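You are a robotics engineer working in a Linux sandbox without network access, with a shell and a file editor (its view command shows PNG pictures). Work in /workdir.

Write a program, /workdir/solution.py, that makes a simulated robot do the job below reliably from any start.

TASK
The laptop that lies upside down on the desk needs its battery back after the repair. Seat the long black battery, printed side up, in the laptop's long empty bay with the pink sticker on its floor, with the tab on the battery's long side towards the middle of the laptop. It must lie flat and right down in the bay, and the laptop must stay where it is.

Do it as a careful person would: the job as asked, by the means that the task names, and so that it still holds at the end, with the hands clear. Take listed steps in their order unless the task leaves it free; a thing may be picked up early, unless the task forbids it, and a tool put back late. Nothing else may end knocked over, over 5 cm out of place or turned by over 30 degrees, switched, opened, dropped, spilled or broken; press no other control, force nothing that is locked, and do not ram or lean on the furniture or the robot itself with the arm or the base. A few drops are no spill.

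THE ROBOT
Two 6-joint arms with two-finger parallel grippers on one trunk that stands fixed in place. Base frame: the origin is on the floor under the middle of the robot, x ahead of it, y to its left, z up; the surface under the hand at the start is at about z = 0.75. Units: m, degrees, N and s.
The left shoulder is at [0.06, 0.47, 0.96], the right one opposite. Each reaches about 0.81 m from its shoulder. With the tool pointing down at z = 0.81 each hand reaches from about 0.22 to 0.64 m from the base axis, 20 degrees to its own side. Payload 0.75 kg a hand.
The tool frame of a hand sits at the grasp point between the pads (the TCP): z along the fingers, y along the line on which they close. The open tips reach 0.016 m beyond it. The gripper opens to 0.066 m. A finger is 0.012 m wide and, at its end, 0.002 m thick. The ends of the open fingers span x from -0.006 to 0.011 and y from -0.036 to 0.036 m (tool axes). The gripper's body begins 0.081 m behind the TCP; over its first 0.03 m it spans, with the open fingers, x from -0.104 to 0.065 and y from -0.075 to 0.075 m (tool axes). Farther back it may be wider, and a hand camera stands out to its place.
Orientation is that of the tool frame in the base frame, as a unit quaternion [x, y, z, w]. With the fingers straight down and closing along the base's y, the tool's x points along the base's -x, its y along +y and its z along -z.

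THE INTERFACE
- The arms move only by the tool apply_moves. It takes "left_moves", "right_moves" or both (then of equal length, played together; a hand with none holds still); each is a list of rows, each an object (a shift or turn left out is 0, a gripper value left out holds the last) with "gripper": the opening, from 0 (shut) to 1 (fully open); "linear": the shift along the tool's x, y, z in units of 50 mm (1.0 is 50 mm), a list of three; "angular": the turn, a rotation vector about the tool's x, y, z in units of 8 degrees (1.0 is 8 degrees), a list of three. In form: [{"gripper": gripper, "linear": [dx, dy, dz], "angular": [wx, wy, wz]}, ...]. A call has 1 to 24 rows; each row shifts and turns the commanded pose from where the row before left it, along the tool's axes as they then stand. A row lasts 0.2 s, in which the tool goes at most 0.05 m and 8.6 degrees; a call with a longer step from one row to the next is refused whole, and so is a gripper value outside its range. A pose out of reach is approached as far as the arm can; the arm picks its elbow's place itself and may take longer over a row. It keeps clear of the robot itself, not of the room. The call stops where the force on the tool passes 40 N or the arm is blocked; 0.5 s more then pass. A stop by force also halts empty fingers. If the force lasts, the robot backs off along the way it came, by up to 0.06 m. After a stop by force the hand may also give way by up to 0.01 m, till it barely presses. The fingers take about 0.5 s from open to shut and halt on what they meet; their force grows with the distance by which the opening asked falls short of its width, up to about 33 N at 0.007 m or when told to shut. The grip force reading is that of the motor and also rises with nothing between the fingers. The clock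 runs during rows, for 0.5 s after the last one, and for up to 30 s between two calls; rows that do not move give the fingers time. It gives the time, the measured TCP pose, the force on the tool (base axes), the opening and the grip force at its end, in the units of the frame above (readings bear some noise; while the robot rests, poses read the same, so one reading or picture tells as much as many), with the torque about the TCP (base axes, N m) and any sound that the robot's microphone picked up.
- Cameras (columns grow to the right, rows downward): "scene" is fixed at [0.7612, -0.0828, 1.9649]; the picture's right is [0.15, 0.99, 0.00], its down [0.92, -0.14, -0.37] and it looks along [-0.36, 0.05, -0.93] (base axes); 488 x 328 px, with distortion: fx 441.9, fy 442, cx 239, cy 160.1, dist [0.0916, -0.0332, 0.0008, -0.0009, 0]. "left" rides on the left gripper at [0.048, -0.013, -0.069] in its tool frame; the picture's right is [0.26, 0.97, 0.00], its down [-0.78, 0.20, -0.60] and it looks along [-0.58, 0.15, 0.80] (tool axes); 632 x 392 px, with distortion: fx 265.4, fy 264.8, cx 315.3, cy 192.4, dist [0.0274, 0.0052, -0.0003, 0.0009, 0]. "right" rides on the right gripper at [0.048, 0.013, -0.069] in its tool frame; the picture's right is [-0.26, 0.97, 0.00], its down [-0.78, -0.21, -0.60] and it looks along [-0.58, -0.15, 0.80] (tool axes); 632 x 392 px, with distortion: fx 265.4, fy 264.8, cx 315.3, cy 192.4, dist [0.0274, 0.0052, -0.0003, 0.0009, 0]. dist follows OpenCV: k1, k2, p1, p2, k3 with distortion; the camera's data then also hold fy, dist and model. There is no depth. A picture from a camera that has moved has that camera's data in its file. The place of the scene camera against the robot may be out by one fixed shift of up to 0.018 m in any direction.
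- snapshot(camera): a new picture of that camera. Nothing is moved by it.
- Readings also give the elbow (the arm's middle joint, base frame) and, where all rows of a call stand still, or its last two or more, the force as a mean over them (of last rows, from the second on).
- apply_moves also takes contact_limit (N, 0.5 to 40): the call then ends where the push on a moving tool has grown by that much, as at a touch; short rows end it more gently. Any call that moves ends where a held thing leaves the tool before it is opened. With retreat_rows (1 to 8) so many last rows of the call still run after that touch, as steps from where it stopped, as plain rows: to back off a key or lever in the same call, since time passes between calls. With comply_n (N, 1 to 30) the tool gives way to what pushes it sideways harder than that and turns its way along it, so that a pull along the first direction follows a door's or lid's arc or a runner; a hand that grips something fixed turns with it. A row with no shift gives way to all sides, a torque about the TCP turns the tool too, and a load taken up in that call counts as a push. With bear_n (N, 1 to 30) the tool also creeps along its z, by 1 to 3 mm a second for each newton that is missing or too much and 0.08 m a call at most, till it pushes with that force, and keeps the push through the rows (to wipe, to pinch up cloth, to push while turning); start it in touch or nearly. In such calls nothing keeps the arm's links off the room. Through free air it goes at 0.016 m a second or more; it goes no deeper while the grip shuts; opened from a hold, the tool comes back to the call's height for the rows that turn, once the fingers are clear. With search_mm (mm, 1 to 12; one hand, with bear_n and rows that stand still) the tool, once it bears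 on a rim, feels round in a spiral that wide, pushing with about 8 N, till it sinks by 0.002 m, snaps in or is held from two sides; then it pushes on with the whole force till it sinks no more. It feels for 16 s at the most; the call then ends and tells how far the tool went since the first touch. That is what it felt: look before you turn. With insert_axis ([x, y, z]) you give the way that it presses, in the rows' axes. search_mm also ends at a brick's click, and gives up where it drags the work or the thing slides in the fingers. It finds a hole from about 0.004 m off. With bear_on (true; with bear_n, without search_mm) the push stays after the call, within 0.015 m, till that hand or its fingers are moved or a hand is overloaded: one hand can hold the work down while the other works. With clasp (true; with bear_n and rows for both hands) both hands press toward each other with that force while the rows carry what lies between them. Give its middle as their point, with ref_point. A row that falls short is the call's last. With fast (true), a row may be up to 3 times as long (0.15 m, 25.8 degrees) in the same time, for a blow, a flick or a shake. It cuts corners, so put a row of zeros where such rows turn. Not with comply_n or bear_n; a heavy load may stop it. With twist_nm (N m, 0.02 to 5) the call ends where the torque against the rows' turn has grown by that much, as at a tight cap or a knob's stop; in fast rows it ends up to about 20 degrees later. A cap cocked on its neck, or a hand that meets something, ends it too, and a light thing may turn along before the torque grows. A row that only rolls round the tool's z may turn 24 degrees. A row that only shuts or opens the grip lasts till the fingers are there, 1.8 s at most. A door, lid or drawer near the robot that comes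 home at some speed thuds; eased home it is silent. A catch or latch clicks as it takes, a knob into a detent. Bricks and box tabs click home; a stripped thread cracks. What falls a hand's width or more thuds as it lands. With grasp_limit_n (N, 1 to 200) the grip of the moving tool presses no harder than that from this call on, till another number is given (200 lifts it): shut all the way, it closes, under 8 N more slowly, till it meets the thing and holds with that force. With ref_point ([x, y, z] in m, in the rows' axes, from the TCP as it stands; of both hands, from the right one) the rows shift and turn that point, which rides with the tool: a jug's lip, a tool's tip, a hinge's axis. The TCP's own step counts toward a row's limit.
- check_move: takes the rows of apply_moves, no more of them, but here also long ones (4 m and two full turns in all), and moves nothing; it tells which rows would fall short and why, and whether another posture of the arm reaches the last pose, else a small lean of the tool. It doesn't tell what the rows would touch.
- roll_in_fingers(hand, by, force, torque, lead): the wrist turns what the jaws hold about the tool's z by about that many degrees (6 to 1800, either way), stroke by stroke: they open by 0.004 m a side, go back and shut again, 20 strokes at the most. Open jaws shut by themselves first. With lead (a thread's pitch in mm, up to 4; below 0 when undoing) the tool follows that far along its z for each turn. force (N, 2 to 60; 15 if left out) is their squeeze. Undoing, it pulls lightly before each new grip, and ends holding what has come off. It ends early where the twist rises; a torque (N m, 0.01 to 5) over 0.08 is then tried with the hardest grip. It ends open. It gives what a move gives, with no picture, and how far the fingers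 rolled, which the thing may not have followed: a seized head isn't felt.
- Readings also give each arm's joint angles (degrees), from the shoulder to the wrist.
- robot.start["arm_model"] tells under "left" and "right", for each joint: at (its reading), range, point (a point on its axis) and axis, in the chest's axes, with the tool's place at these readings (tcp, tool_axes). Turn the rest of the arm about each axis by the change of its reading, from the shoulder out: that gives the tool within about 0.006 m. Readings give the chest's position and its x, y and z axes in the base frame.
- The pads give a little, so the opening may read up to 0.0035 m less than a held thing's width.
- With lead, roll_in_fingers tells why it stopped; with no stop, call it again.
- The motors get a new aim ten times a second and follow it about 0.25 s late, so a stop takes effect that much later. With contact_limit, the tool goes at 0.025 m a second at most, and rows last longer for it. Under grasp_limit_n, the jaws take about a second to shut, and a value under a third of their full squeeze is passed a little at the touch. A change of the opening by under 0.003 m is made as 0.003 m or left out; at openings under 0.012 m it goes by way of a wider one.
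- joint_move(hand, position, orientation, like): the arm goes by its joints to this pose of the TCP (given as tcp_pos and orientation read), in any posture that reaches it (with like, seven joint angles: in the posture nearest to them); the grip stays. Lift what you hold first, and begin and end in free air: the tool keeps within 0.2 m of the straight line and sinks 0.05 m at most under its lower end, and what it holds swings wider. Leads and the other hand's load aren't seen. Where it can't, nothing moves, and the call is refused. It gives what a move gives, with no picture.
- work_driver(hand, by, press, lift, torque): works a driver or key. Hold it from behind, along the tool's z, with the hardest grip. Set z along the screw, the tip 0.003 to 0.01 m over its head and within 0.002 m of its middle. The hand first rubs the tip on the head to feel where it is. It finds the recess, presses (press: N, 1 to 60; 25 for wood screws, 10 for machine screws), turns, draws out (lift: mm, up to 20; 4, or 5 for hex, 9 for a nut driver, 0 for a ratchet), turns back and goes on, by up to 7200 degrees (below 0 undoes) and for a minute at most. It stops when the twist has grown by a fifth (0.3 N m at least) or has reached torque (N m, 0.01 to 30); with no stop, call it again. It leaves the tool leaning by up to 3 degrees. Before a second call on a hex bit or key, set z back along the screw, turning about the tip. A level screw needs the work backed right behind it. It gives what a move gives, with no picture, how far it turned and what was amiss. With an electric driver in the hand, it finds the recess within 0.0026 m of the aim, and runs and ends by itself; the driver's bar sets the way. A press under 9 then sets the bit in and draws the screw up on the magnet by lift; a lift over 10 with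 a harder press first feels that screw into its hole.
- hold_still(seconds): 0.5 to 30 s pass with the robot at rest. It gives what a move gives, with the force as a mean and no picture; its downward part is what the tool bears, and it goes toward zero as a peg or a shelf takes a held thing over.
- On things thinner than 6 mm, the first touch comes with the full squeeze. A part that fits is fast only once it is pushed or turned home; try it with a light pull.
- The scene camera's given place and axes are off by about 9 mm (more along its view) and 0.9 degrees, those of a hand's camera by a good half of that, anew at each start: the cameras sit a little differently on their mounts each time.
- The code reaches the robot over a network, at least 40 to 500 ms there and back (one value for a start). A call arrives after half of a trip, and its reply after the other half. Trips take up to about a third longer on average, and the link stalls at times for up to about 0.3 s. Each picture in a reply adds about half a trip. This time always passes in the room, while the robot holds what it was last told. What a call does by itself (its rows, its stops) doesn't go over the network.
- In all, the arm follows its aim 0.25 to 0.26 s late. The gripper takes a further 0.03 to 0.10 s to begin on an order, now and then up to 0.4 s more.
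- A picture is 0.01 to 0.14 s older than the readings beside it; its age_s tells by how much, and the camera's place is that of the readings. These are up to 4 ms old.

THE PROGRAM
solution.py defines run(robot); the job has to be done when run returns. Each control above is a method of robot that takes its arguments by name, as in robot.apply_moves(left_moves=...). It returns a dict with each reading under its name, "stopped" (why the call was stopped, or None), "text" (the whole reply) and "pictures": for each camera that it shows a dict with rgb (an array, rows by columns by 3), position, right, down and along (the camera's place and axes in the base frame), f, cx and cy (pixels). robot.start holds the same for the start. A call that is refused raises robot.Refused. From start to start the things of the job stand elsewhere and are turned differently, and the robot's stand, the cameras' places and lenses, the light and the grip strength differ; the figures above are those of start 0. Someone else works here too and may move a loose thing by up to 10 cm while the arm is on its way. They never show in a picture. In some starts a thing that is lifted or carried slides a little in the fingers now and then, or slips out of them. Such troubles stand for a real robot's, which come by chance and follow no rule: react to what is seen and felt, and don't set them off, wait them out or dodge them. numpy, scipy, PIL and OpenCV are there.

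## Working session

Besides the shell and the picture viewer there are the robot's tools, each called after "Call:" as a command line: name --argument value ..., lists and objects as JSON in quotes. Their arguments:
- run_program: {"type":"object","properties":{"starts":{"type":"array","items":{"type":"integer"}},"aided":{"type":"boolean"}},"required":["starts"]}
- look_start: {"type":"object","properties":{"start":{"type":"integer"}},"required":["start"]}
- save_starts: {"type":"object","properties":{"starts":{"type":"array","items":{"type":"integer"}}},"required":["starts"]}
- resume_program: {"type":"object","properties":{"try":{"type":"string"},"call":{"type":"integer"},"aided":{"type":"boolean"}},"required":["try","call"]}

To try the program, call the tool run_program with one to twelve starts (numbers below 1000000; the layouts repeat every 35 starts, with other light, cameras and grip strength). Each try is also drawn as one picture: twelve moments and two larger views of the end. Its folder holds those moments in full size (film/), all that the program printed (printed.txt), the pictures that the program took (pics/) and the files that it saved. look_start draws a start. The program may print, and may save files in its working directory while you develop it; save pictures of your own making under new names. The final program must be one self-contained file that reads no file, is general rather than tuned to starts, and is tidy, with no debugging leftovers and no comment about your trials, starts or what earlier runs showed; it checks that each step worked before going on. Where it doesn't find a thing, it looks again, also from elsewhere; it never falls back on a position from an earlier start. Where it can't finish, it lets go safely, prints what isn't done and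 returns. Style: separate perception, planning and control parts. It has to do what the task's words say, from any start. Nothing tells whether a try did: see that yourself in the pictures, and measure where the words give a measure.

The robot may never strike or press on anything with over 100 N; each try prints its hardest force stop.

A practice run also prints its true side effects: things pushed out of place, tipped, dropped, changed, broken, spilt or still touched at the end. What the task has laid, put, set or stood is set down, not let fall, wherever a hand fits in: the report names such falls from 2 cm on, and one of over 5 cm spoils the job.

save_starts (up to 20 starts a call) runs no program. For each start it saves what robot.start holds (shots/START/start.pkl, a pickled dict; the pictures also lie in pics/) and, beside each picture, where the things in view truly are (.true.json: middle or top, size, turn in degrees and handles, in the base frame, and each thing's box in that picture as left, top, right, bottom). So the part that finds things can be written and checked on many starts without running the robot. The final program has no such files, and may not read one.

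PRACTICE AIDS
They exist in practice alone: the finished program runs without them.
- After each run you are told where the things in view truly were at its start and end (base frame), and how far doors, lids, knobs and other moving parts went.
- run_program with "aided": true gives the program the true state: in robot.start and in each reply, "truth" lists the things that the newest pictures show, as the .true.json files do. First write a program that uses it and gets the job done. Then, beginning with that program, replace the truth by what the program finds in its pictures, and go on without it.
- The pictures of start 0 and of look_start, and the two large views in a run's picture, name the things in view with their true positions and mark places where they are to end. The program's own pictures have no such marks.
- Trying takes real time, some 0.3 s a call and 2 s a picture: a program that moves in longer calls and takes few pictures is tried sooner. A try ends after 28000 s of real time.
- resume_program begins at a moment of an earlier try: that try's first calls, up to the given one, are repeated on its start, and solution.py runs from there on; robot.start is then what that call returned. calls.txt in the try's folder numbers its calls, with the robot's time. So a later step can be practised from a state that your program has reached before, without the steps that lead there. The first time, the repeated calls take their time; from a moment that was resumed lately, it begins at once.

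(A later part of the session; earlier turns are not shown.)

```bash
cd /workdir && for d in runs/025_*; do echo == $d; grep "MODE\|   tips\|TRUTH\|heard\|SETB\|{" $d/dev.txt | cut -c1-200 | sed 's/   tips//' | tr '\n' ' ' | sed 's/MODE/\nMODE/g; s/  */ /g'; echo; done
```

```text
== runs/025_start102
TRUTH 0.0 [0.57, 0.168, 0.771] -90.0 
MODE 3 1 [37. 98.8 0.4] [ 4. -3. 11.] [38.7 98.5 0.2] [-19. 11. 7.] NOTE heard: click [41.8 98.8 0.5] [-20. 10. 8.] TRUTH 0.006 [0.57, 0.168, 0.771] -90.0 
MODE 6 -1 [49. 96.3 0.6] [-4. 0. 11.] [48.9 96.3 0.3] [ 24. -13. -3.] [47. 97.2 0.2] [ 24. -13. -2.] [42.8 98. 0.2] [ 23. -11. -4.] [40.3 97.8 0.3] [ 23. -11. -4.] [37.7 97.9 0.2] [ 23. -11. -3.] [34.3 98.5 -0.8] [ 23. -11. -4.] [30.9 98.7 -0.9] [ 22. -12. -5.] [27.4 98.2 -0.8] [ 22. -12. -5.] TRUTH 0.006 [0.57, 0.168, 0.771] -90.0 
MODE 8 -1 [48.4 96.1 0.1] [-6. 1. 12.] [49. 95.8 -0.2] [ 25. -13. -5.] [47.3 96.6 -0.2] [ 24. -13. -4.] [44.2 97.2 -0.3] [ 24. -11. -4.] [41.1 97.4 -0.2] [ 23. -11. -3.] [38.2 97.5 -0.3] [ 24. -12. -4.] [34.9 97.2 -1.3] [ 23. -11. -6.] [31.8 97.7 -1.2] [ 22. -11. -5.] [28.5 97.5 -1.3] [ 23. -12. -5.] TRUTH 0.006 [0.57, 0.168, 0.771] -90.0 
MODE 8 -1 [47.3 96.5 0.3] [-10. 5. 14.] [48.7 96. 0. ] [ 24. -13. -4.] [46.9 96.5 -0.1] [ 24. -12. -4.] [43.7 97.1 0.1] [ 23. -12. -5.] [41.2 97.2 -0.1] [ 24. -11. -5.] [38. 97.4 -0.1] [ 23. -12. -3.] [34.2 97.1 -1.1] [ 24. -12. -5.] [31.3 97.4 -1. ] [ 22. -12. -5.] [28.5 97.3 -1.1] [ 23. -12. -4.] TRUTH 0.006 [0.57, 0.168, 0.771] -90.0 
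MODE 10 -1 [49.4 95. 0.7] [-1. -1. 14.] [49.2 95. 0.3] [ 21. -12. 0.] [47.8 95.6 0.4] [ 23. -12. -3.] [45.6 96.2 0.3] [ 24. -11. -3.] [42.6 96.9 0.4] [ 21. -10. -3.] [39.8 97. 0.2] [ 23. -11. -1.] [35.4 96.7 -0.6] [18. -8. -4.] [33.3 97.2 -0.6] [ 22. -11. -3.] [30.3 97.3 -0.4] [ 22. -11. -4.] TRUTH 0.006 [0.57, 0.168, 0.771] -90.0 
MODE 10 -1 [48.6 97.8 0.2] [-2. 1. 16.] [48.7 97.7 -0.1] [ 22. -11. -0.] [46.7 97.7 -0. ] [ 24. -12. -2.] [43.6 98. 0.1] [ 24. -11. -1.] [40.3 98.1 0.1] [ 23. -11. -2.] [38.4 98.3 -0.1] [ 22. -10. -2.] [35. 98.2 -1. ] [ 25. -11. -4.] [31.9 98.2 -0.9] [ 22. -11. -3.] [28.4 97.8 -0.8] [ 22. -10. -3.] TRUTH 0.006 [0.57, 0.168, 0.771] -90.0 
== runs/025_start103
TRUTH 0.0 [0.57, 0.117, 0.771] -90.0 
MODE 3 1 [35.6 98.8 1. ] [-17. 11. 8.] NOTE heard: click [41. 99. 1.] [-18. 11. 7.] TRUTH 0.006 [0.57, 0.117, 0.771] -90.0 
MODE 6 -1 [47.6 95.6 0.6] [-5. 2. 12.] [47.8 95.3 1. ] [ 21. -14. -2.] [45. 96.4 1. ] [ 20. -14. -2.] [43.1 97.3 0.9] [ 20. -13. -2.] [41.1 97.7 1. ] [ 21. -12. -2.] [38.8 98. 1. ] [ 21. -12. -1.] [35.2 98. -0. ] [14. -9. -3.] [32.7 98.6 -0. ] [ 19. -12. -2.] [29.6 99. -0.3] [ 19. -11. -2.] TRUTH 0.006 [0.57, 0.117, 0.771] -90.0 
MODE 8 -1 [48.4 96.8 0.9] [-10. 6. 14.] [49.4 96.1 1.2] [ 20. -12. -1.] [47.1 96.8 1.4] [ 20. -13. -1.] [44.4 97.6 1.3] [ 19. -12. -2.] [43.1 97. 1.1] [ 20. -12. -1.] [39.4 97.9 1.2] [ 20. -12. -1.] [35.5 97.8 0.4] [ 18. -10. -2.] [34.1 97.7 0.3] [ 19. -11. -2.] [31.3 98.1 0.3] [ 19. -12. -1.] TRUTH 0.006 [0.57, 0.117, 0.771] -90.0 
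MODE 8 -1 [46.7 97.3 1. ] [-19. 12. 11.] [48.5 96.6 1.3] [ 19. -12. -1.] [46.7 97.1 1.5] [ 20. -14. -1.] [44.2 97.8 1.5] [ 21. -14. -2.] [41.6 98.3 1.5] [ 22. -13. -2.] [37.8 98.8 1.5] [ 21. -11. -2.] [34.4 99.3 0.5] [ 20. -12. -3.] [32.5 99.5 0.5] [ 20. -11. -2.] [29.2 99.5 0.5] [ 19. -11. -2.] TRUTH 0.006 [0.57, 0.117, 0.771] -90.0 
MODE 10 -1 [48.6 96.6 0.7] [ 5. -3. 18.] [48.8 96.2 1.3] [ 18. -12. 1.] [47.9 96.5 1.4] [ 21. -12. 0.] [43.8 96.4 1.2] [ 18. -12. 2.] NOTE heard: click [41.4 96.3 1.4] [ 20. -12. 1.] TRUTH 0.0 [0.57, 0.117, 0.771] -90.0 
MODE 3 1 [34.8 98.6 0.6] [-14. 9. 11.] NOTE heard: click [39.7 99.1 0.9] [-16. 11. 7.] TRUTH 0.006 [0.57, 0.117, 0.771] -90.0 
== runs/025_start104
TRUTH 0.0 [0.47, 0.168, 0.771] -90.0 
MODE 3 1 [38.8 98.6 2.1] [ 6. -2. 14.] [39.2 98.6 2.2] [-12. 8. 12.] NOTE heard: click [42.5 98.5 2. ] [-10. 9. 11.] TRUTH 0.006 [0.47, 0.168, 0.771] -90.0 
MODE 6 -1 [46.1 97.7 1.5] [-14. 10. 17.] [48.6 96. 1.8] [ 6. -4. -3.] [48.9 95.4 1.8] [15. -8. -3.] [45.5 95.2 1.8] [15. -8. -4.] [43. 95.5 1.9] [16. -9. -4.] [39.9 95.4 1.8] [15. -8. -5.] [36.3 95.4 0.7] [13. -9. -5.] [33.3 96.1 0.9] [15. -9. -5.] [30.7 95.7 0.8] [15. -8. -4.] TRUTH 0.006 [0.47, 0.167, 0.771] -90.0 
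MODE 8 -1 [48. 96.7 1.7] [-3. 1. 23.] [49.6 95.2 2.2] [ 8. -5. 3.] [49.9 95. 2.2] [14. -8. 0.] [45.2 95.3 2.3] [13. -7. 1.] NOTE heard: click [44. 95.3 2.2] [14. -8. -1.] TRUTH 0.0 [0.47, 0.167, 0.771] -90.0 
MODE 3 1 [39.3 97.7 1.8] [ 4. -2. 14.] [39.5 97.7 1.9] [-8. 4. 11.] NOTE heard: click [42.4 97.6 1.9] [-12. 6. 11.] TRUTH 0.006 [0.47, 0.167, 0.771] -90.0 
MODE 10 -1 [49.8 97.4 1.9] [-4. 2. 23.] [51.1 96. 1.9] [10. -5. 3.] [51.2 95.8 1.9] [14. -6. 0.] [46.7 96.1 2.2] [13. -7. 1.] NOTE heard: click [45.2 96.1 1.9] [14. -6. 0.] TRUTH 0.0 [0.47, 0.167, 0.771] -90.0 
MODE 3 1 [39.1 96.8 1.8] [-3. 2. 11.] [40.6 96.7 1.9] [-12. 5. 12.] NOTE heard: click [43.3 96.6 2. ] [-12. 5. 12.] TRUTH 0.006 [0.47, 0.167, 0.771] -90.0 
```

```bash
cd /workdir; wc -l src/*; cat work/build.sh; ls runs | tail -30
```

```text
   94 src/00_head.py
  205 src/10_models.py
  303 src/20_perception.py
  242 src/30_control.py
  200 src/40_planning.py
  341 src/50_job.py
 1385 total
#!/bin/bash
cd /workdir; cat src/*.py > solution.py; [ "$1" = dev ] && cat work/dev.py >> solution.py; python3 -c "import ast;ast.parse(open('solution.py').read())"; wc -l solution.py
003_start0
004_start0
005_start25
006_start0
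007_start0
008_start0
009_start0
010_start0
011_start0
011_start11
012_start11
013_start11
014_start11
015_start11
016_start11
017_start0
018_start0
019_start0
020_start0
021_start0
022_start0
023_start0
024_start101
024_start102
024_start103
024_start104
025_start102
025_start103
025_start104
```

```bash
cd /workdir; cat src/00_head.py src/10_models.py
```

```text
"""Seat a laptop's battery in its bay with a two-armed robot.

The bolt of the battery lock juts into the bay, so the battery can't drop in
flat.  It is lowered tipped, tab side first and clear of the bolt, and is then
pushed forward: its pocket slips over the bolt and its back edge drops home.

The parts, in order: geometry, models of the things, perception, control,
planning, and the job itself.  Lengths are metres unless marked mm.  A pose is
a 4x4 matrix; "a_in_b" takes points from frame a to frame b.
"""
from contextlib import suppress
from dataclasses import dataclass
from itertools import product

import cv2
import numpy as np
from scipy.spatial.transform import Rotation

MM = 0.001


# =============================================================================
# Geometry
# =============================================================================

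def pose(position=(0, 0, 0), rotation=np.eye(3)):
    matrix = np.eye(4)
    matrix[:3, :3], matrix[:3, 3] = rotation, position
    return matrix


def turn(axis, degrees):
    return pose(rotation=Rotation.from_euler(axis, degrees, degrees=True).as_matrix())


def flat_pose(x, y, z, yaw):
    return pose((x, y, z)) @ turn("z", yaw)


def twist_pose(twist):
    """The pose for a shift and a rotation vector, given as six numbers."""
    return pose(twist[:3], Rotation.from_rotvec(twist[3:]).as_matrix())


def rotation_vector(rotation):
    return Rotation.from_matrix(rotation[:3, :3]).as_rotvec()


def inverse(matrix):
    return pose(-matrix[:3, :3].T @ matrix[:3, 3], matrix[:3, :3].T)


def transform(matrix, points):
    return np.asarray(points) @ matrix[:3, :3].T + matrix[:3, 3]


def yaw_of(matrix):
    """Heading in degrees, taken from the y axis (the long way of battery and bay)."""
    return np.degrees(np.arctan2(-matrix[0, 1], matrix[1, 1]))


def tilt_of(matrix):
    return np.degrees(np.arccos(np.clip(matrix[2, 2], -1, 1)))


def raised(matrix, height):
    return pose((0, 0, height)) @ matrix


def difference(target, start):
    """Shift and rotation vector from one pose to another, in their common frame."""
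    return np.r_[target[:3, 3] - start[:3, 3], rotation_vector(target[:3, :3] @ start[:3, :3].T)]


def displaced(start, change):
    """The converse of difference()."""
    return pose(start[:3, 3] + change[:3], twist_pose(change)[:3, :3] @ start[:3, :3])


def is_near(one, other, tolerance):
    """Whether two poses agree within `tolerance`, and within about 0.7 degrees for each mm of it."""
    gap = difference(one, other)
    return np.linalg.norm(gap[:3]) < tolerance and np.linalg.norm(gap[3:]) < 12 * tolerance


def turned_about(pivot, rotation):
    """The motion that turns things about a point by a rotation vector."""
    return pose(pivot) @ twist_pose(np.r_[0, 0, 0, rotation]) @ pose(-np.asarray(pivot))


def box_corners(xs, ys, zs):
    return np.array(list(product(xs, ys, zs)), float)


# =============================================================================
# Models of the things
# =============================================================================
# Battery frame: origin in the middle of the body's printed face, x towards the
# tab, y along the body, z up.  Bay frame: origin in the middle of the bay's
# rim, x towards the laptop's middle, y along the bay, z up.  The two frames
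# are parallel when the battery is seated.

DESK_HEIGHT = 0.75
BATTERY_THICKNESS = 18 * MM
BATTERY_X = (-22.5 * MM, 33.5 * MM)             # back edge to the tab's face
BATTERY_Y = (-104.5 * MM, 104.5 * MM)
BODY_X = (-22.5 * MM, 22.5 * MM)
TAB_Y, TAB_Z = (-56 * MM, 30 * MM), (-11.5 * MM, -4.5 * MM)
BAY_X, BAY_DEPTH = (-23.5 * MM, 23.5 * MM), 15 * MM
BOLT_TIP_X, BOLT_TOP_Z = 17.3 * MM, -3 * MM     # the lock's bolt, at the bay's +y end
LAPTOP_HEIGHT = 31 * MM
LAPTOP_X = (-33 * MM, 213 * MM)
LAPTOP_Y = (-130 * MM, 210 * MM)
SEATED = pose((0, 0, BATTERY_THICKNESS - BAY_DEPTH))

# Outline of one finger in the tool frame, y counted outwards from its pad: up
# the outer edge to the tip, across the tip, and down the inner edge.
FINGER_OUTLINE = np.array([(16.1, 15.5, -19.3), (8.5, 0.4, 16.8),
                           (-1.3, -0.1, 15.6), (-15.0, 3.7, -22.9)]) * MM
FINGERTIPS = np.array([3.6, 0, 16.2]) * MM      # midway between the two tips

# The battery's lettering, 0.8 mm a character, from dark " " to white "@".
LETTERING_SHADES = " .:-=+*#%@"
LETTERING_CORNER_MM = (12.8, 67.2)
LETTERING_PITCH_MM = 0.8
LETTERING = """
             ..     ..                                                     .      ..
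      =+-   :%=     =%:                                           .+-     =#:     *#.
     :%%#   :%=     =%:                                           :%=     ..      ..
     =%+%:  :%= .=*=+%: .=*+: -+.  =+..+*+:  +--++:  .+*=.        :%=     :+.     =+. .=**-  -+:+*-
    .#*.%+  :%= +%**%%: *%+*%:=%- .%*.#%=##..%#*+%* .##=#*        :%=     =%:    .*%..#%*#@= +@#*%%:
    :%- *#. :%=.##. *%::%+.:%+.%* -%-.-:.=%-.##. *#.=%- -%-       :%=     =%:  .  *%.=@= .##.+@- =@=
    +%*+#%: :%=.%*  =%:-%%%%%* *#.*#..+##%%-.#*  +%.+%###%=       :%=     =%:-%%*.*%.+%-  *%.+%: -@=
   .#%###%+ :%=.%*  +%::%+:::. -%-#+ -%+.=%-.#*  +%.=%-:::.       :%=     =%::++=.*%.+@-  #%.+%: -@=
   -%=   *%.:%= #%-:#%:.%#.:*- .##%: =%=:#%=.#*  +%.-%+.=*:       :%*----.=%:     *%.-%*:-%* +%: -@=
   +%:   =%-:%= -%%#*%- -#%%*.  +%#  .#%#=#%-#*  +#. =%%%+        :%%%%%%:=%:     *#. =%%%*: +%: -%=
          .  .   ... .   ...     .     .. .. .    .   ...          ......  .      ..   .:.   ..   .





   :=    =:      -=    .=    =        .=    =: .=+=  -++:              --  .=            -: .=+=.   =.  =.  =:+
  :=+.  ==-     -=+     +.  :+        +*   :*- =-.=-.+.:+    ..:..:.  .++  .=.:.        :*- =- =-   +: :#: .+:+::.
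    +.   :-      .+     -=  =:       --+  .=-- +. :=--  =.   +=-*-=+  ---: .*=-+       .==- =- =-   -= -== -=.*==*
    +.   --      .+     .+ .+       :=.+  =:-- +. .+--  =:   +. +. +. +..= .+. +.      =.-- :*+*.   :+ =:+.+:.+. +.
    +.   --      .+      =:--       +::*:-=:==.+. :=--  =:   +. +  +.:*++*..+. +.     -=.==.+: -=    +-= =-+..+. +.
    +.   --      .+      .++.      .==+*=-==*+:+: --:= .+.   +. +  +.=:..-=.+  +.     -==**:+. :=    =*- -+= .+  +.
  -+#+-.+**+.-- =+#+:     +=          .+.   -- :+++. +++-    +. +  +:+   .+:=  =.        -- -+=+:    :#: .#- .+  +.
  ..... ....    ....                   .        ..    ..     .  .  . .    .               .  .:.      .   .   .  .

  =++=.                .                 :-       =.           .
  =. -= -=-   --=..==::+.  :=-.--:. :.-=::==-     ===: -=: -=-.+-   --:.--   --: ---..==..---
  =.  +:- =.  +.:-=:.+:-   =.:.+.-: =:=.::= +.    =:.=--.+.:.=.=.  --.=:+.  --.=.+.--=::=-=.=
  =. .+-: -:  = :-=. =:-  .=  .= -: =.=+-:- =.    =..==+==.==+:=.  -: =:=   =. =:= :=+==--: =
  =:.=-:- =.  = :-=: +:-   = ::= :- +.. +:- =..   =..=-- ::= =:=.  -: =:=   --.=.+.--=...-- =
  -==:  -=-   - .:.==: =.  :=-.: .=--.==-.: : =.  :. : -=- ==----   -=:.:    ==:.+==.:==.:: :
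                                              .                                 .=
"""


class Layer:
    """A flat drawing in mm at one height of a thing.

    Each point has a shade (0 black, 1 white), tells whether that shade is
    known, and how far it covers the layers below.
    """
    PITCH = 0.25

    def __init__(self, z, xs, ys, shade, cover=1.0):
        self.z, self.origin = z * MM, np.array([xs[0], ys[0]]) * MM
        self.x = np.arange(xs[0], xs[1], self.PITCH, dtype=np.float32)[:, None]
        self.y = np.arange(ys[0], ys[1], self.PITCH, dtype=np.float32)[None, :]
        self.image = np.empty((self.x.size, self.y.size, 3), np.float32)
        self.image[:] = (shade, 1.0, cover)
        self._softened = {}

    def _paint(self, xs, ys, distance, shade=None, known=1.0, cover=1.0):
        rows = slice(*np.searchsorted(self.x[:, 0], (xs[0] - 1, xs[1] + 1)))
        columns = slice(*np.searchsorted(self.y[0], (ys[0] - 1, ys[1] + 1)))
        share = np.clip(0.5 - distance(self.x[rows], self.y[:, columns]) / self.PITCH, 0, 1)
        for channel, value in enumerate((shade, known, cover)):
            if value is not None:
                window = self.image[rows, columns, channel]
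                window += share * (value - window)

    def box(self, xs, ys, shade=None, **kind):
        self._paint(xs, ys, lambda x, y: np.maximum(np.maximum(xs[0] - x, x - xs[1]),
                                                    np.maximum(ys[0] - y, y - ys[1])), shade, **kind)

    def spot(self, x, y, half_x, half_y, shade):
        self.box((x - half_x, x + half_x), (y - half_y, y + half_y), shade)

    def disc(self, cx, cy, radius, shade):
        self._paint((cx - radius, cx + radius), (cy - radius, cy + radius),
                    lambda x, y: np.hypot(x - cx, y - cy) - radius, shade)

    def taper(self, xs, first_ys, last_ys, shade):
        def distance(x, y):
            low, high = (np.interp(x, xs, ends) for ends in zip(first_ys, last_ys))
            return np.maximum(np.maximum(xs[0] - x, x - xs[1]), np.maximum(low - y, y - high))
        self._paint(xs, (min(first_ys + last_ys), max(first_ys + last_ys)), distance, shade)

    def sample(self, points, blur):
        """Shade, known and cover at these points (m), blurred by about `blur` (m)."""
        level = max(0, round(2 * np.log2(blur / MM / self.PITCH)))
        if level not in self._softened:
            self._softened[level] = cv2.GaussianBlur(self.image, (0, 0), 2 ** (level / 2))
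        index = ((points[..., :2] - self.origin) / (self.PITCH * MM)).astype(np.float32)
        return cv2.remap(self._softened[level], index[..., 1], index[..., 0], cv2.INTER_LINEAR)


def draw_battery():
    top = Layer(0, (-20, 20), (-102, 102), 0.24)
    top.box((-16, 16), (-70, 70), 0.2)
    lines = LETTERING.strip("\n").split("\n")
    width = max(map(len, lines))
    white = np.array([[LETTERING_SHADES.index(c) for c in line.ljust(width)] for line in lines], np.float32)
    rows, columns = np.broadcast_arrays((LETTERING_CORNER_MM[0] - top.x) / LETTERING_PITCH_MM - 0.5,
                                        (LETTERING_CORNER_MM[1] - top.y) / LETTERING_PITCH_MM - 0.5)
    top.image[..., 0] += 0.08 * cv2.remap(white, columns.copy(), rows.copy(), cv2.INTER_CUBIC)
    return [top]


def draw_laptop():
    """The underside's landmarks, from the lowest layer up."""
    shell, dark, white = 0.32, 0.08, 0.92

    floor = Layer(-15, (-60, 70), (-150, 150), dark)
    floor.box((-23.5, 23.5), (-106, 106), 0.16)
    floor.box((-15, -4.3), (-66.6, -23.2), 0.6)                 # pink sticker
    floor.box((-13.6, -8.7), (-64, -27), 0.45)
    floor.disc(5.6, -92.3, 6.3, 0.65)                           # inspection dot

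    frame = Layer(-1.6, (36, 134), (-22, 64), 0.27)             # around the memory module
    frame.box((43, 126), (-1, 52), 0.16)
    for xs, ys in (((39.5, 44.5), (-15, 4)), ((39.5, 44.5), (6, 44)), ((52, 90), (-9, -3)),
                   ((46, 120), (-2.5, 3.5)), ((52, 117), (51.5, 57)), ((125.5, 128), (4, 46))):
        frame.box(xs, ys, white)
    for y in (0, 10, 25, 40):
        frame.disc(42, y, 1.1, 0.27)
    for y in (-7.5, 17.5, 32.5):
        frame.spot(42, y, 0.65, 2, 0.27)
    for y, first, count in ((-6, 56, 5), (0.5, 50, 9), (54.25, 56, 8)):
        for k in range(0, count, 2):
            frame.disc(first + 7.5 * k, y, 1.1, 0.2)
        for k in range(1, count, 2):
            frame.spot(first + 7.5 * k, y, 2, 0.7, 0.2)
    for x in (46, 122):
        frame.disc(x, 54.5, 2.4, 0.75)
        frame.disc(x, 54.5, 1.0, 0.27)
    for x in (62, 76):
        frame.spot(x, -12.8, 2.9, 2.3, dark)
    frame.box((47.5, 123), (5, 49), 0.3, known=0)               # module under loose wires: rough only
    frame.box((52, 119), (6.5, 21), 0.72, known=0)
    frame.box((57, 99), (28, 44), 0.8, known=0)
    frame.box((45, 55), (-2, 6), known=0)

    top = Layer(0, (-80, 134), (-170, 204), shell)
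    top.box((-80, -28.5), (-170, 204), known=0)                 # the desk beyond the laptop's edges
    top.box((-80, 134), (-170, -124), known=0)
    top.box((-23.5, 23.5), (-106, 106), cover=0)                # bay
    top.box((23, 34.5), (-58, 32), 0.14)                        # notch for the tab
    top.box((24, 39), (0, 22), known=0)
    top.box((39, 129), (-17, 57.5), cover=0)
    top.taper((78, 110), (-22, -18), (-25.5, -17.5), 0.75)      # stickers
    top.box((74, 106), (59, 63.7), 0.7)
    top.box((105, 122), (-88, -38), 0.8)
    top.box((108.8, 112), (-85.5, -61), 0.6)
    top.box((115.3, 118.3), (-85.5, -59), 0.55)
    for x, y in ((79.3, -71.5), (79.3, -63), (79.3, -45.2), (87, -80), (94.5, -80), (94.5, -71.5)):
        top.disc(x, y, 3.4, 0.5)                                # round symbols
        top.disc(x, y, 2.8, shell + 0.03)
    for x, y in ((79.3, -80), (79.3, -54.5), (87, -71.5)):
        top.spot(x, y, 3.3, 3.4, 0.5)                           # square symbols
        top.spot(x, y, 2.7, 2.8, shell + 0.03)
    for x, y in ((50, 72), (119, 67), (43, 128.3)):
        top.disc(x, y, 2.8, dark)                               # screw holes
    for offset in 3.9 * np.arange(-6, 7):                       # fan grille
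        outer, inner = np.sqrt(26 ** 2 - offset ** 2), np.sqrt(max(11 ** 2 - offset ** 2, 2.2 ** 2))
        for side in (-1, 1):
            top.spot(14.8 + offset, 164.5 + side * (outer + inner) / 2, 0.95, (outer - inner) / 2, dark)
    top.box((82, 112), (73, 103), known=0)                      # small print, raised vent
    top.box((52, 135), (130, 205), known=0)
    return [floor, frame, top]


@dataclass
class Model:
    layers: list
    height: float       # of its origin when it lies on the desk
    window: tuple       # x and y range of the part that tells it from other things
    least_marks: int    # matched patches that it takes to believe a fit


BATTERY = Model(draw_battery(), DESK_HEIGHT + BATTERY_THICKNESS, ((-0.018, 0.018), (-0.09, 0.09)), 5)
LAPTOP = Model(draw_laptop(), DESK_HEIGHT + LAPTOP_HEIGHT, ((0.026, 0.132), (-0.1, 0.09)), 10)
```

```bash
cd /workdir; cat src/20_perception.py
```

```text
# =============================================================================
# Perception
# =============================================================================

class View:
    """One picture with its lens and the camera's pose as the robot reports it."""
    _ray_tables = {}

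    def __init__(self, picture):
        self.rgb = np.asarray(picture["rgb"], np.uint8)
        self.grey = cv2.GaussianBlur(self.rgb.astype(np.float32).mean(2) / 255, (0, 0), 0.6)
        self.focal = float(picture["f"])
        self.lens = np.array([[self.focal, 0, picture["cx"]],
                              [0, picture.get("fy", self.focal), picture["cy"]], [0, 0, 1.0]])
        self.distortion = np.array(picture.get("dist", np.zeros(5)), float)
        axes = np.column_stack([picture["right"], picture["down"], picture["along"]])
        self.pose = pose(picture["position"], Rotation.from_matrix(axes).as_matrix())
        self.clear = np.ones(self.grey.shape, np.uint8)         # 0 where something is known to be in the way

    def project(self, points):
        """Pixels of points given in the camera's frame."""
        depth = np.maximum(points[..., 2], 1e-4)
        x, y = points[..., 0] / depth, points[..., 1] / depth
        k1, k2, p1, p2, k3 = self.distortion
        r2 = np.minimum(x * x + y * y, 2.5)
        radial = 1 + r2 * (k1 + r2 * (k2 + r2 * k3))
        u = x * radial + 2 * p1 * x * y + p2 * (r2 + 2 * x * x)
        v = y * radial + 2 * p2 * x * y + p1 * (r2 + 2 * y * y)
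        return np.stack([u, v], -1) * self.lens.diagonal()[:2] + self.lens[:2, 2]

    def rays(self):
        """The direction of each pixel in the camera's frame, with unit depth."""
        key = (self.grey.shape, self.lens.tobytes(), self.distortion.tobytes())
        if key not in self._ray_tables:
            pixels = np.indices(self.grey.shape)[::-1].reshape(2, -1).T.astype(float)
            flat = cv2.undistortPoints(pixels[:, None], self.lens, self.distortion)[:, 0]
            table = np.column_stack([flat, np.ones(len(flat))]).astype(np.float32)
            self._ray_tables[key] = table.reshape(*self.grey.shape, 3)
        return self._ray_tables[key]

    def sample(self, image, points):
        """Values of `image` at points given in the camera's frame; 0 outside the picture."""
        pixels = np.clip(self.project(points), -1e4, 1e4).astype(np.float32)
        return cv2.remap(image, pixels[..., 0], pixels[..., 1], cv2.INTER_LINEAR)

    def region(self, points, margin):
        """Mask of the convex outline of points given in the camera's frame, grown by `margin` pixels."""
        pixels = np.clip(self.project(points[points[:, 2] > 0.005]), -5e3, 5e3).astype(np.int32)
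        mask = np.zeros_like(self.clear)
        if len(pixels) > 2:
            outline = cv2.convexHull(pixels)
            cv2.fillConvexPoly(mask, outline, 1)
            cv2.polylines(mask, [outline], True, 1, 2 * margin + 1)
        return mask > 0


# ----- The hand in its own camera --------------------------------------------

def finger_outlines(opening):
    outline = FINGER_OUTLINE + (0, opening / 2, 0)
    return outline, outline * (1, -1, 1)


def hide_fingers(view, tool_in_camera, opening, margin):
    for outer, tip, other_tip, inner in finger_outlines(opening):
        wedge = np.array([tip, other_tip, tip + 2.2 * (outer - tip), other_tip + 2.4 * (inner - other_tip)])
        view.clear[view.region(transform(tool_in_camera, wedge), margin)] = 0


def edge_directions(view):
    """A structure tensor for each pixel that saturates, so faint edges count as well."""
    logarithm = cv2.GaussianBlur(np.log(view.rgb.astype(np.float32) + 12), (0, 0), 1.0)
    gx, gy = (cv2.Sobel(logarithm, cv2.CV_32F, *order) / 8 for order in ((1, 0), (0, 1)))
    tensor = np.dstack([(gx * gx).sum(2), (gx * gy).sum(2), (gy * gy).sum(2)])
    return tensor / (tensor[..., :1] + tensor[..., 2:] + 0.04 ** 2)


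def locate_fingers(views, nominal, opening):
    """The tool's true pose in the hand camera, from the fingers' outlines in these views."""
    view, points, ahead = views[0], [], []
    for outline in finger_outlines(opening):
        for start, end, count in zip(outline, outline[1:], (14, 5, 14)):
            shares = (np.arange(count)[:, None] + 0.7) / (count + 0.4)
            points.append(start + shares * (end - start))
            ahead.append(start + (shares + 0.01) * (end - start))
    points, ahead = transform(nominal, np.vstack(points)), transform(nominal, np.vstack(ahead))
    along = view.project(ahead) - view.project(points)
    tx, ty = (along / np.linalg.norm(along, axis=1, keepdims=True)).T
    across = 1.5 * np.column_stack([ty * ty, -2 * tx * ty, tx * tx]) - (0.5, 0, 0.5)
    edges = np.mean([edge_directions(each) for each in views], axis=0)
    shift = np.zeros(3)
    for blur, reach, step in ((2.5, 18 * MM, 1.2 * MM), (1.0, 1.8 * MM, 0.3 * MM)):
        steps = np.arange(-reach, reach + step / 2, step)
        shifts = shift + box_corners(steps, steps, steps)
        found = view.sample(cv2.GaussianBlur(edges, (0, 0), blur), points + shifts[:, None])
        shift = shifts[(found * across).sum((1, 2)).argmax()]
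    return pose(shift) @ nominal


# ----- Rough search on the desk's plane --------------------------------------

def plane_grid(xs, ys, z, pitch):
    x, y = np.meshgrid(np.arange(*xs, pitch), np.arange(*ys, pitch), indexing="ij")
    return np.dstack([x, y, np.full_like(x, z)])


def composite(model, hits, blur):
    """Shade, known share and visible point, from where the lines of sight hit each layer."""
    look, seen = np.zeros((*hits[0].shape[:2], 2), np.float32), hits[0].copy()
    for layer, points in zip(model.layers, hits):
        drawn = layer.sample(points, blur)
        look += drawn[..., 2:] * (drawn[..., :2] - look)
        covered = drawn[..., 2] > 0.5
        seen[covered] = points[covered]
    return look[..., 0], look[..., 1], seen


def search_plane(view, model, centre, radius, pitch, count, lift=0):
    """The likeliest flat poses of a thing around `centre` (x, y), `lift` above the desk.

    Returns (score, pose) pairs, best first.
    """
    height = model.height + lift
    grid = plane_grid(*model.window, 0, pitch)
    template = composite(model, [grid] * len(model.layers), 0.6 * pitch)[0].copy()
    half = radius + np.linalg.norm(grid[..., :2], axis=2).max()
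    plane = plane_grid((centre[0] - half, centre[0] + half), (centre[1] - half, centre[1] + half), height, pitch)
    points = transform(inverse(view.pose), plane)
    footprint = np.linalg.norm(view.pose[:3, 3] - (*centre, height)) / view.focal
    soft = cv2.GaussianBlur(view.grey, (0, 0), max(0.3, 0.5 * pitch / footprint))
    clear = view.sample(view.clear, points) > 0
    top_view = view.sample(soft, points)
    fill = cv2.blur(top_view * clear, (31, 31)) / (cv2.blur(clear.astype(np.float32), (31, 31)) + 1e-3)
    top_view = np.where(clear, top_view, fill).astype(np.float32)

    peaks = []
    for yaw in range(0, 360, 4):
        rotation = turn("z", yaw)[:2, :2]
        xs, ys = (np.array(span) + (-radius, radius) for span in model.window)
        corner = (rotation @ (xs[0], ys[0]) + half) / pitch
        size = (int(np.ptp(ys) / pitch), int(np.ptp(xs) / pitch))
        turned = cv2.warpAffine(top_view, np.column_stack([rotation[::-1, ::-1], corner[::-1]]), size,
                                flags=cv2.INTER_LINEAR | cv2.WARP_INVERSE_MAP)
        scores = contrast_match(turned, template)
        for _ in range(count):
            _, score, _, (column, row) = cv2.minMaxLoc(scores)
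            x, y = centre + rotation @ (np.array([row, column]) * pitch - radius)
            peaks.append((score, flat_pose(x, y, height, yaw)))
            cv2.circle(scores, (column, row), int(0.04 / pitch), -1, -1)

    best = []
    for score, found in sorted(peaks, key=lambda peak: -peak[0]):
        gaps = [difference(found, other) for _, other in best]
        if all(np.linalg.norm(gap[:2]) > 0.04 or abs(gap[5]) > 1 for gap in gaps):
            best.append((score, found))
            if len(best) == count:
                break
    return best


def contrast_match(image, template):
    """Normalised correlation that also wants the picture to have a fair part of the template's contrast."""
    rows, columns = template.shape
    product = cv2.matchTemplate(image, template - template.mean(), cv2.TM_CCORR) / template.size
    mean, square = (cv2.blur(each, (columns, rows), anchor=(0, 0))[:product.shape[0], :product.shape[1]]
                    for each in (image, image * image))
    return product / (template.std() * np.sqrt(np.maximum(square - mean * mean, 0) + 0.1 * template.var()))


# ----- Exact pose: draw the model, match it patch by patch, solve -------------

@dataclass
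class Fit:
    in_camera: np.ndarray
    marks: int          # patches that agree with the pose
    share: float        # their part of all patches that should be visible


def render(view, model, in_camera):
    camera = inverse(in_camera).astype(np.float32)
    rays = view.rays() @ camera[:3, :3].T
    descent = np.minimum(rays[..., 2:], -0.05)
    hits = [camera[:3, 3] + rays * ((layer.z - camera[2, 3]) / descent) for layer in model.layers]
    shade, known, seen = composite(model, hits, 0.45 * np.linalg.norm(camera[:3, 3]) / view.focal)
    steep = rays[..., 2] < -0.3 * np.linalg.norm(rays, axis=2)
    return cv2.GaussianBlur(shade, (0, 0), 0.6), (known > 0.9) & steep & (view.clear > 0), seen


def match_patches(view, model, in_camera, reach):
    """Model points, the pixels where they are found, the weights of those, and how many were tried."""
    shade, usable, seen = render(view, model, in_camera)
    gy, gx = np.gradient(shade)
    inner = cv2.erode(usable.astype(np.uint8), np.ones((3, 3)))
    slope = np.dstack([gx, gy]) * inner[..., None]
    energy = (slope ** 2).sum(2)
    size = 21 if reach < 8 else 31
    stride = 14 if reach < 8 else 16
    grey = cv2.copyMakeBorder(view.grey, *[reach] * 4, cv2.BORDER_REPLICATE)
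    points, pixels, weights, tried = [], [], [], 0
    for row in range(0, shade.shape[0] - size, stride):
        for column in range(0, shade.shape[1] - size, stride):
            patch = np.s_[row:row + size, column:column + size]
            if energy[patch].sum() < 0.05 or usable[patch].mean() < 0.5:
                continue
            tried += 1
            scores = cv2.matchTemplate(grey[row:row + size + 2 * reach, column:column + size + 2 * reach],
                                       shade[patch], cv2.TM_CCOEFF_NORMED, mask=usable[patch].astype(np.uint8))
            score, shift = peak_of(np.nan_to_num(scores, nan=0, posinf=0, neginf=0))
            if score < 0.65:
                continue
            gradients = slope[patch].reshape(-1, 2)
            strengths, directions = np.linalg.eigh(gradients.T @ gradients)
            firmness = np.sqrt(np.maximum(strengths / strengths[1] - 0.08, 0) * min(1, strengths[1] / 0.3))
            point = (seen[patch] * energy[patch][..., None]).sum((0, 1)) / energy[patch].sum()
            points.append(point)
            pixels.append(view.project(transform(in_camera, point)) + shift)
            weights.append(score ** 2 * firmness[:, None] * directions.T)
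    return np.array(points), np.array(pixels), np.array(weights), tried


def peak_of(scores):
    """Height of the best score and its offset from the middle, to a fraction of a pixel."""
    reach = len(scores) // 2
    offsets = np.indices(scores.shape) - reach
    nearest = scores - 0.02 * (offsets ** 2).sum(0) / reach ** 2
    row, column = np.unravel_index(nearest.argmax(), scores.shape)
    if not (0 < row < 2 * reach and 0 < column < 2 * reach):
        return 0.0, np.zeros(2)
    s = scores[row - 1:row + 2, column - 1:column + 2]
    mixed = (s[0, 0] + s[2, 2] - s[0, 2] - s[2, 0]) / 4
    curvature = -np.array([[s[1, 0] - 2 * s[1, 1] + s[1, 2], mixed], [mixed, s[0, 1] - 2 * s[1, 1] + s[2, 1]]])
    rise = np.array([s[1, 2] - s[1, 0], s[2, 1] - s[0, 1]]) / 2
    fraction = np.linalg.pinv(curvature, 0.05) @ rise
    return s[1, 1], np.array([column, row]) - reach + np.clip(fraction, -1, 1)


def solve_pose(view, start, prior, points, pixels, weights, reach):
    """The pose that best explains the matches, ignoring stray ones, and each match's miss in pixels."""
    def misses(in_camera):
        return np.einsum("nij,nj->ni", weights, view.project(transform(in_camera, points)) - pixels)

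    prior_weight = np.diag(1 / np.array([0.03, 0.03, 0.02, 0.08, 0.08, 0.2]) ** 2)
    in_camera = start
    for scale in np.geomspace(reach, max(0.25, reach / 10), 10):
        miss = misses(in_camera)
        jacobian = np.dstack([misses(in_camera @ twist_pose(1e-6 * axis)) - miss for axis in np.eye(6)]) / 1e-6
        trust = 1 / (1 + (miss ** 2).sum(1) / scale ** 2) ** 2 / scale ** 2
        drift = difference(inverse(prior) @ in_camera, np.eye(4))
        normal = np.einsum("n,nij,nik->jk", trust, jacobian, jacobian) + prior_weight
        pull = np.einsum("n,nij,ni->j", trust, jacobian, miss) + prior_weight @ drift
        in_camera = in_camera @ twist_pose(-np.linalg.solve(normal, pull))
    return in_camera, np.linalg.norm(misses(in_camera), axis=1)


def fit_model(view, model, guess, reaches=(16, 10, 4, 3)):
    """Refine a guess of the thing's pose in the camera; None if the picture doesn't bear it out."""
    in_camera = guess
    for reach in reaches:
        points, pixels, weights, tried = match_patches(view, model, in_camera, reach)
        if len(points) < model.least_marks:
            return None
        in_camera, miss = solve_pose(view, in_camera, guess, points, pixels, weights, reach)
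    marks = int((miss < 0.5).sum())
    fit = Fit(in_camera, marks, marks / tried)
    return fit if marks >= model.least_marks and fit.share > 0.35 else None


def find_near(view, model, guess):
    """Fit a thing that should be at or near `guess` (base frame), on the desk or on top of something."""
    to_camera = inverse(view.pose)
    fit = fit_model(view, model, to_camera @ guess)
    if fit:
        return fit
    for lift in (0, LAPTOP_HEIGHT, LAPTOP_HEIGHT / 2):
        for score, rough in search_plane(view, model, guess[:2, 3], 0.14, 1.5 * MM, 2, lift):
            fit = fit_model(view, model, to_camera @ rough) if score > 0.5 else None
            if fit:
                return fit
    return None


def find_held(view, guess):
    """Fit the battery between the fingers, where it may have slid or pivoted since `guess`."""
    fit = fit_model(view, BATTERY, guess, (10, 4, 3))
    for pivot in (0, 10, -10, 20, -20):
        fit = fit or fit_model(view, BATTERY, guess @ turn("x", pivot), (24, 16, 10, 4, 3))
    return fit


def hide_battery(view, in_camera, margin=3):
    for xs, ys, zs in ((BODY_X, BATTERY_Y, (-BATTERY_THICKNESS, 0)), (BATTERY_X, TAB_Y, TAB_Z)):
        view.clear[view.region(transform(in_camera, box_corners(xs, np.linspace(*ys, 12), zs)), margin)] = 0


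def is_bare(view, spot):
    """Whether the desk shows no edge, its own or another thing's, where a battery at `spot` would lie."""
    pitch = 2 * MM
    area = plane_grid(np.add(BATTERY_X, (-0.015, 0.015)), np.add(BATTERY_Y, (-0.01, 0.01)), -BATTERY_THICKNESS, pitch)
    points = transform(inverse(view.pose) @ spot, area)
    seen = cv2.erode(view.sample(view.clear, points), np.ones((3, 3))) > 0
    colour = view.sample(cv2.GaussianBlur(np.log(view.rgb.astype(np.float32) + 20), (0, 0), 1.5), points)
    steps = np.linalg.norm(np.gradient(colour, axis=(0, 1)), axis=0).max(2)
    return (steps[seen] > 0.12).sum() < 12
```

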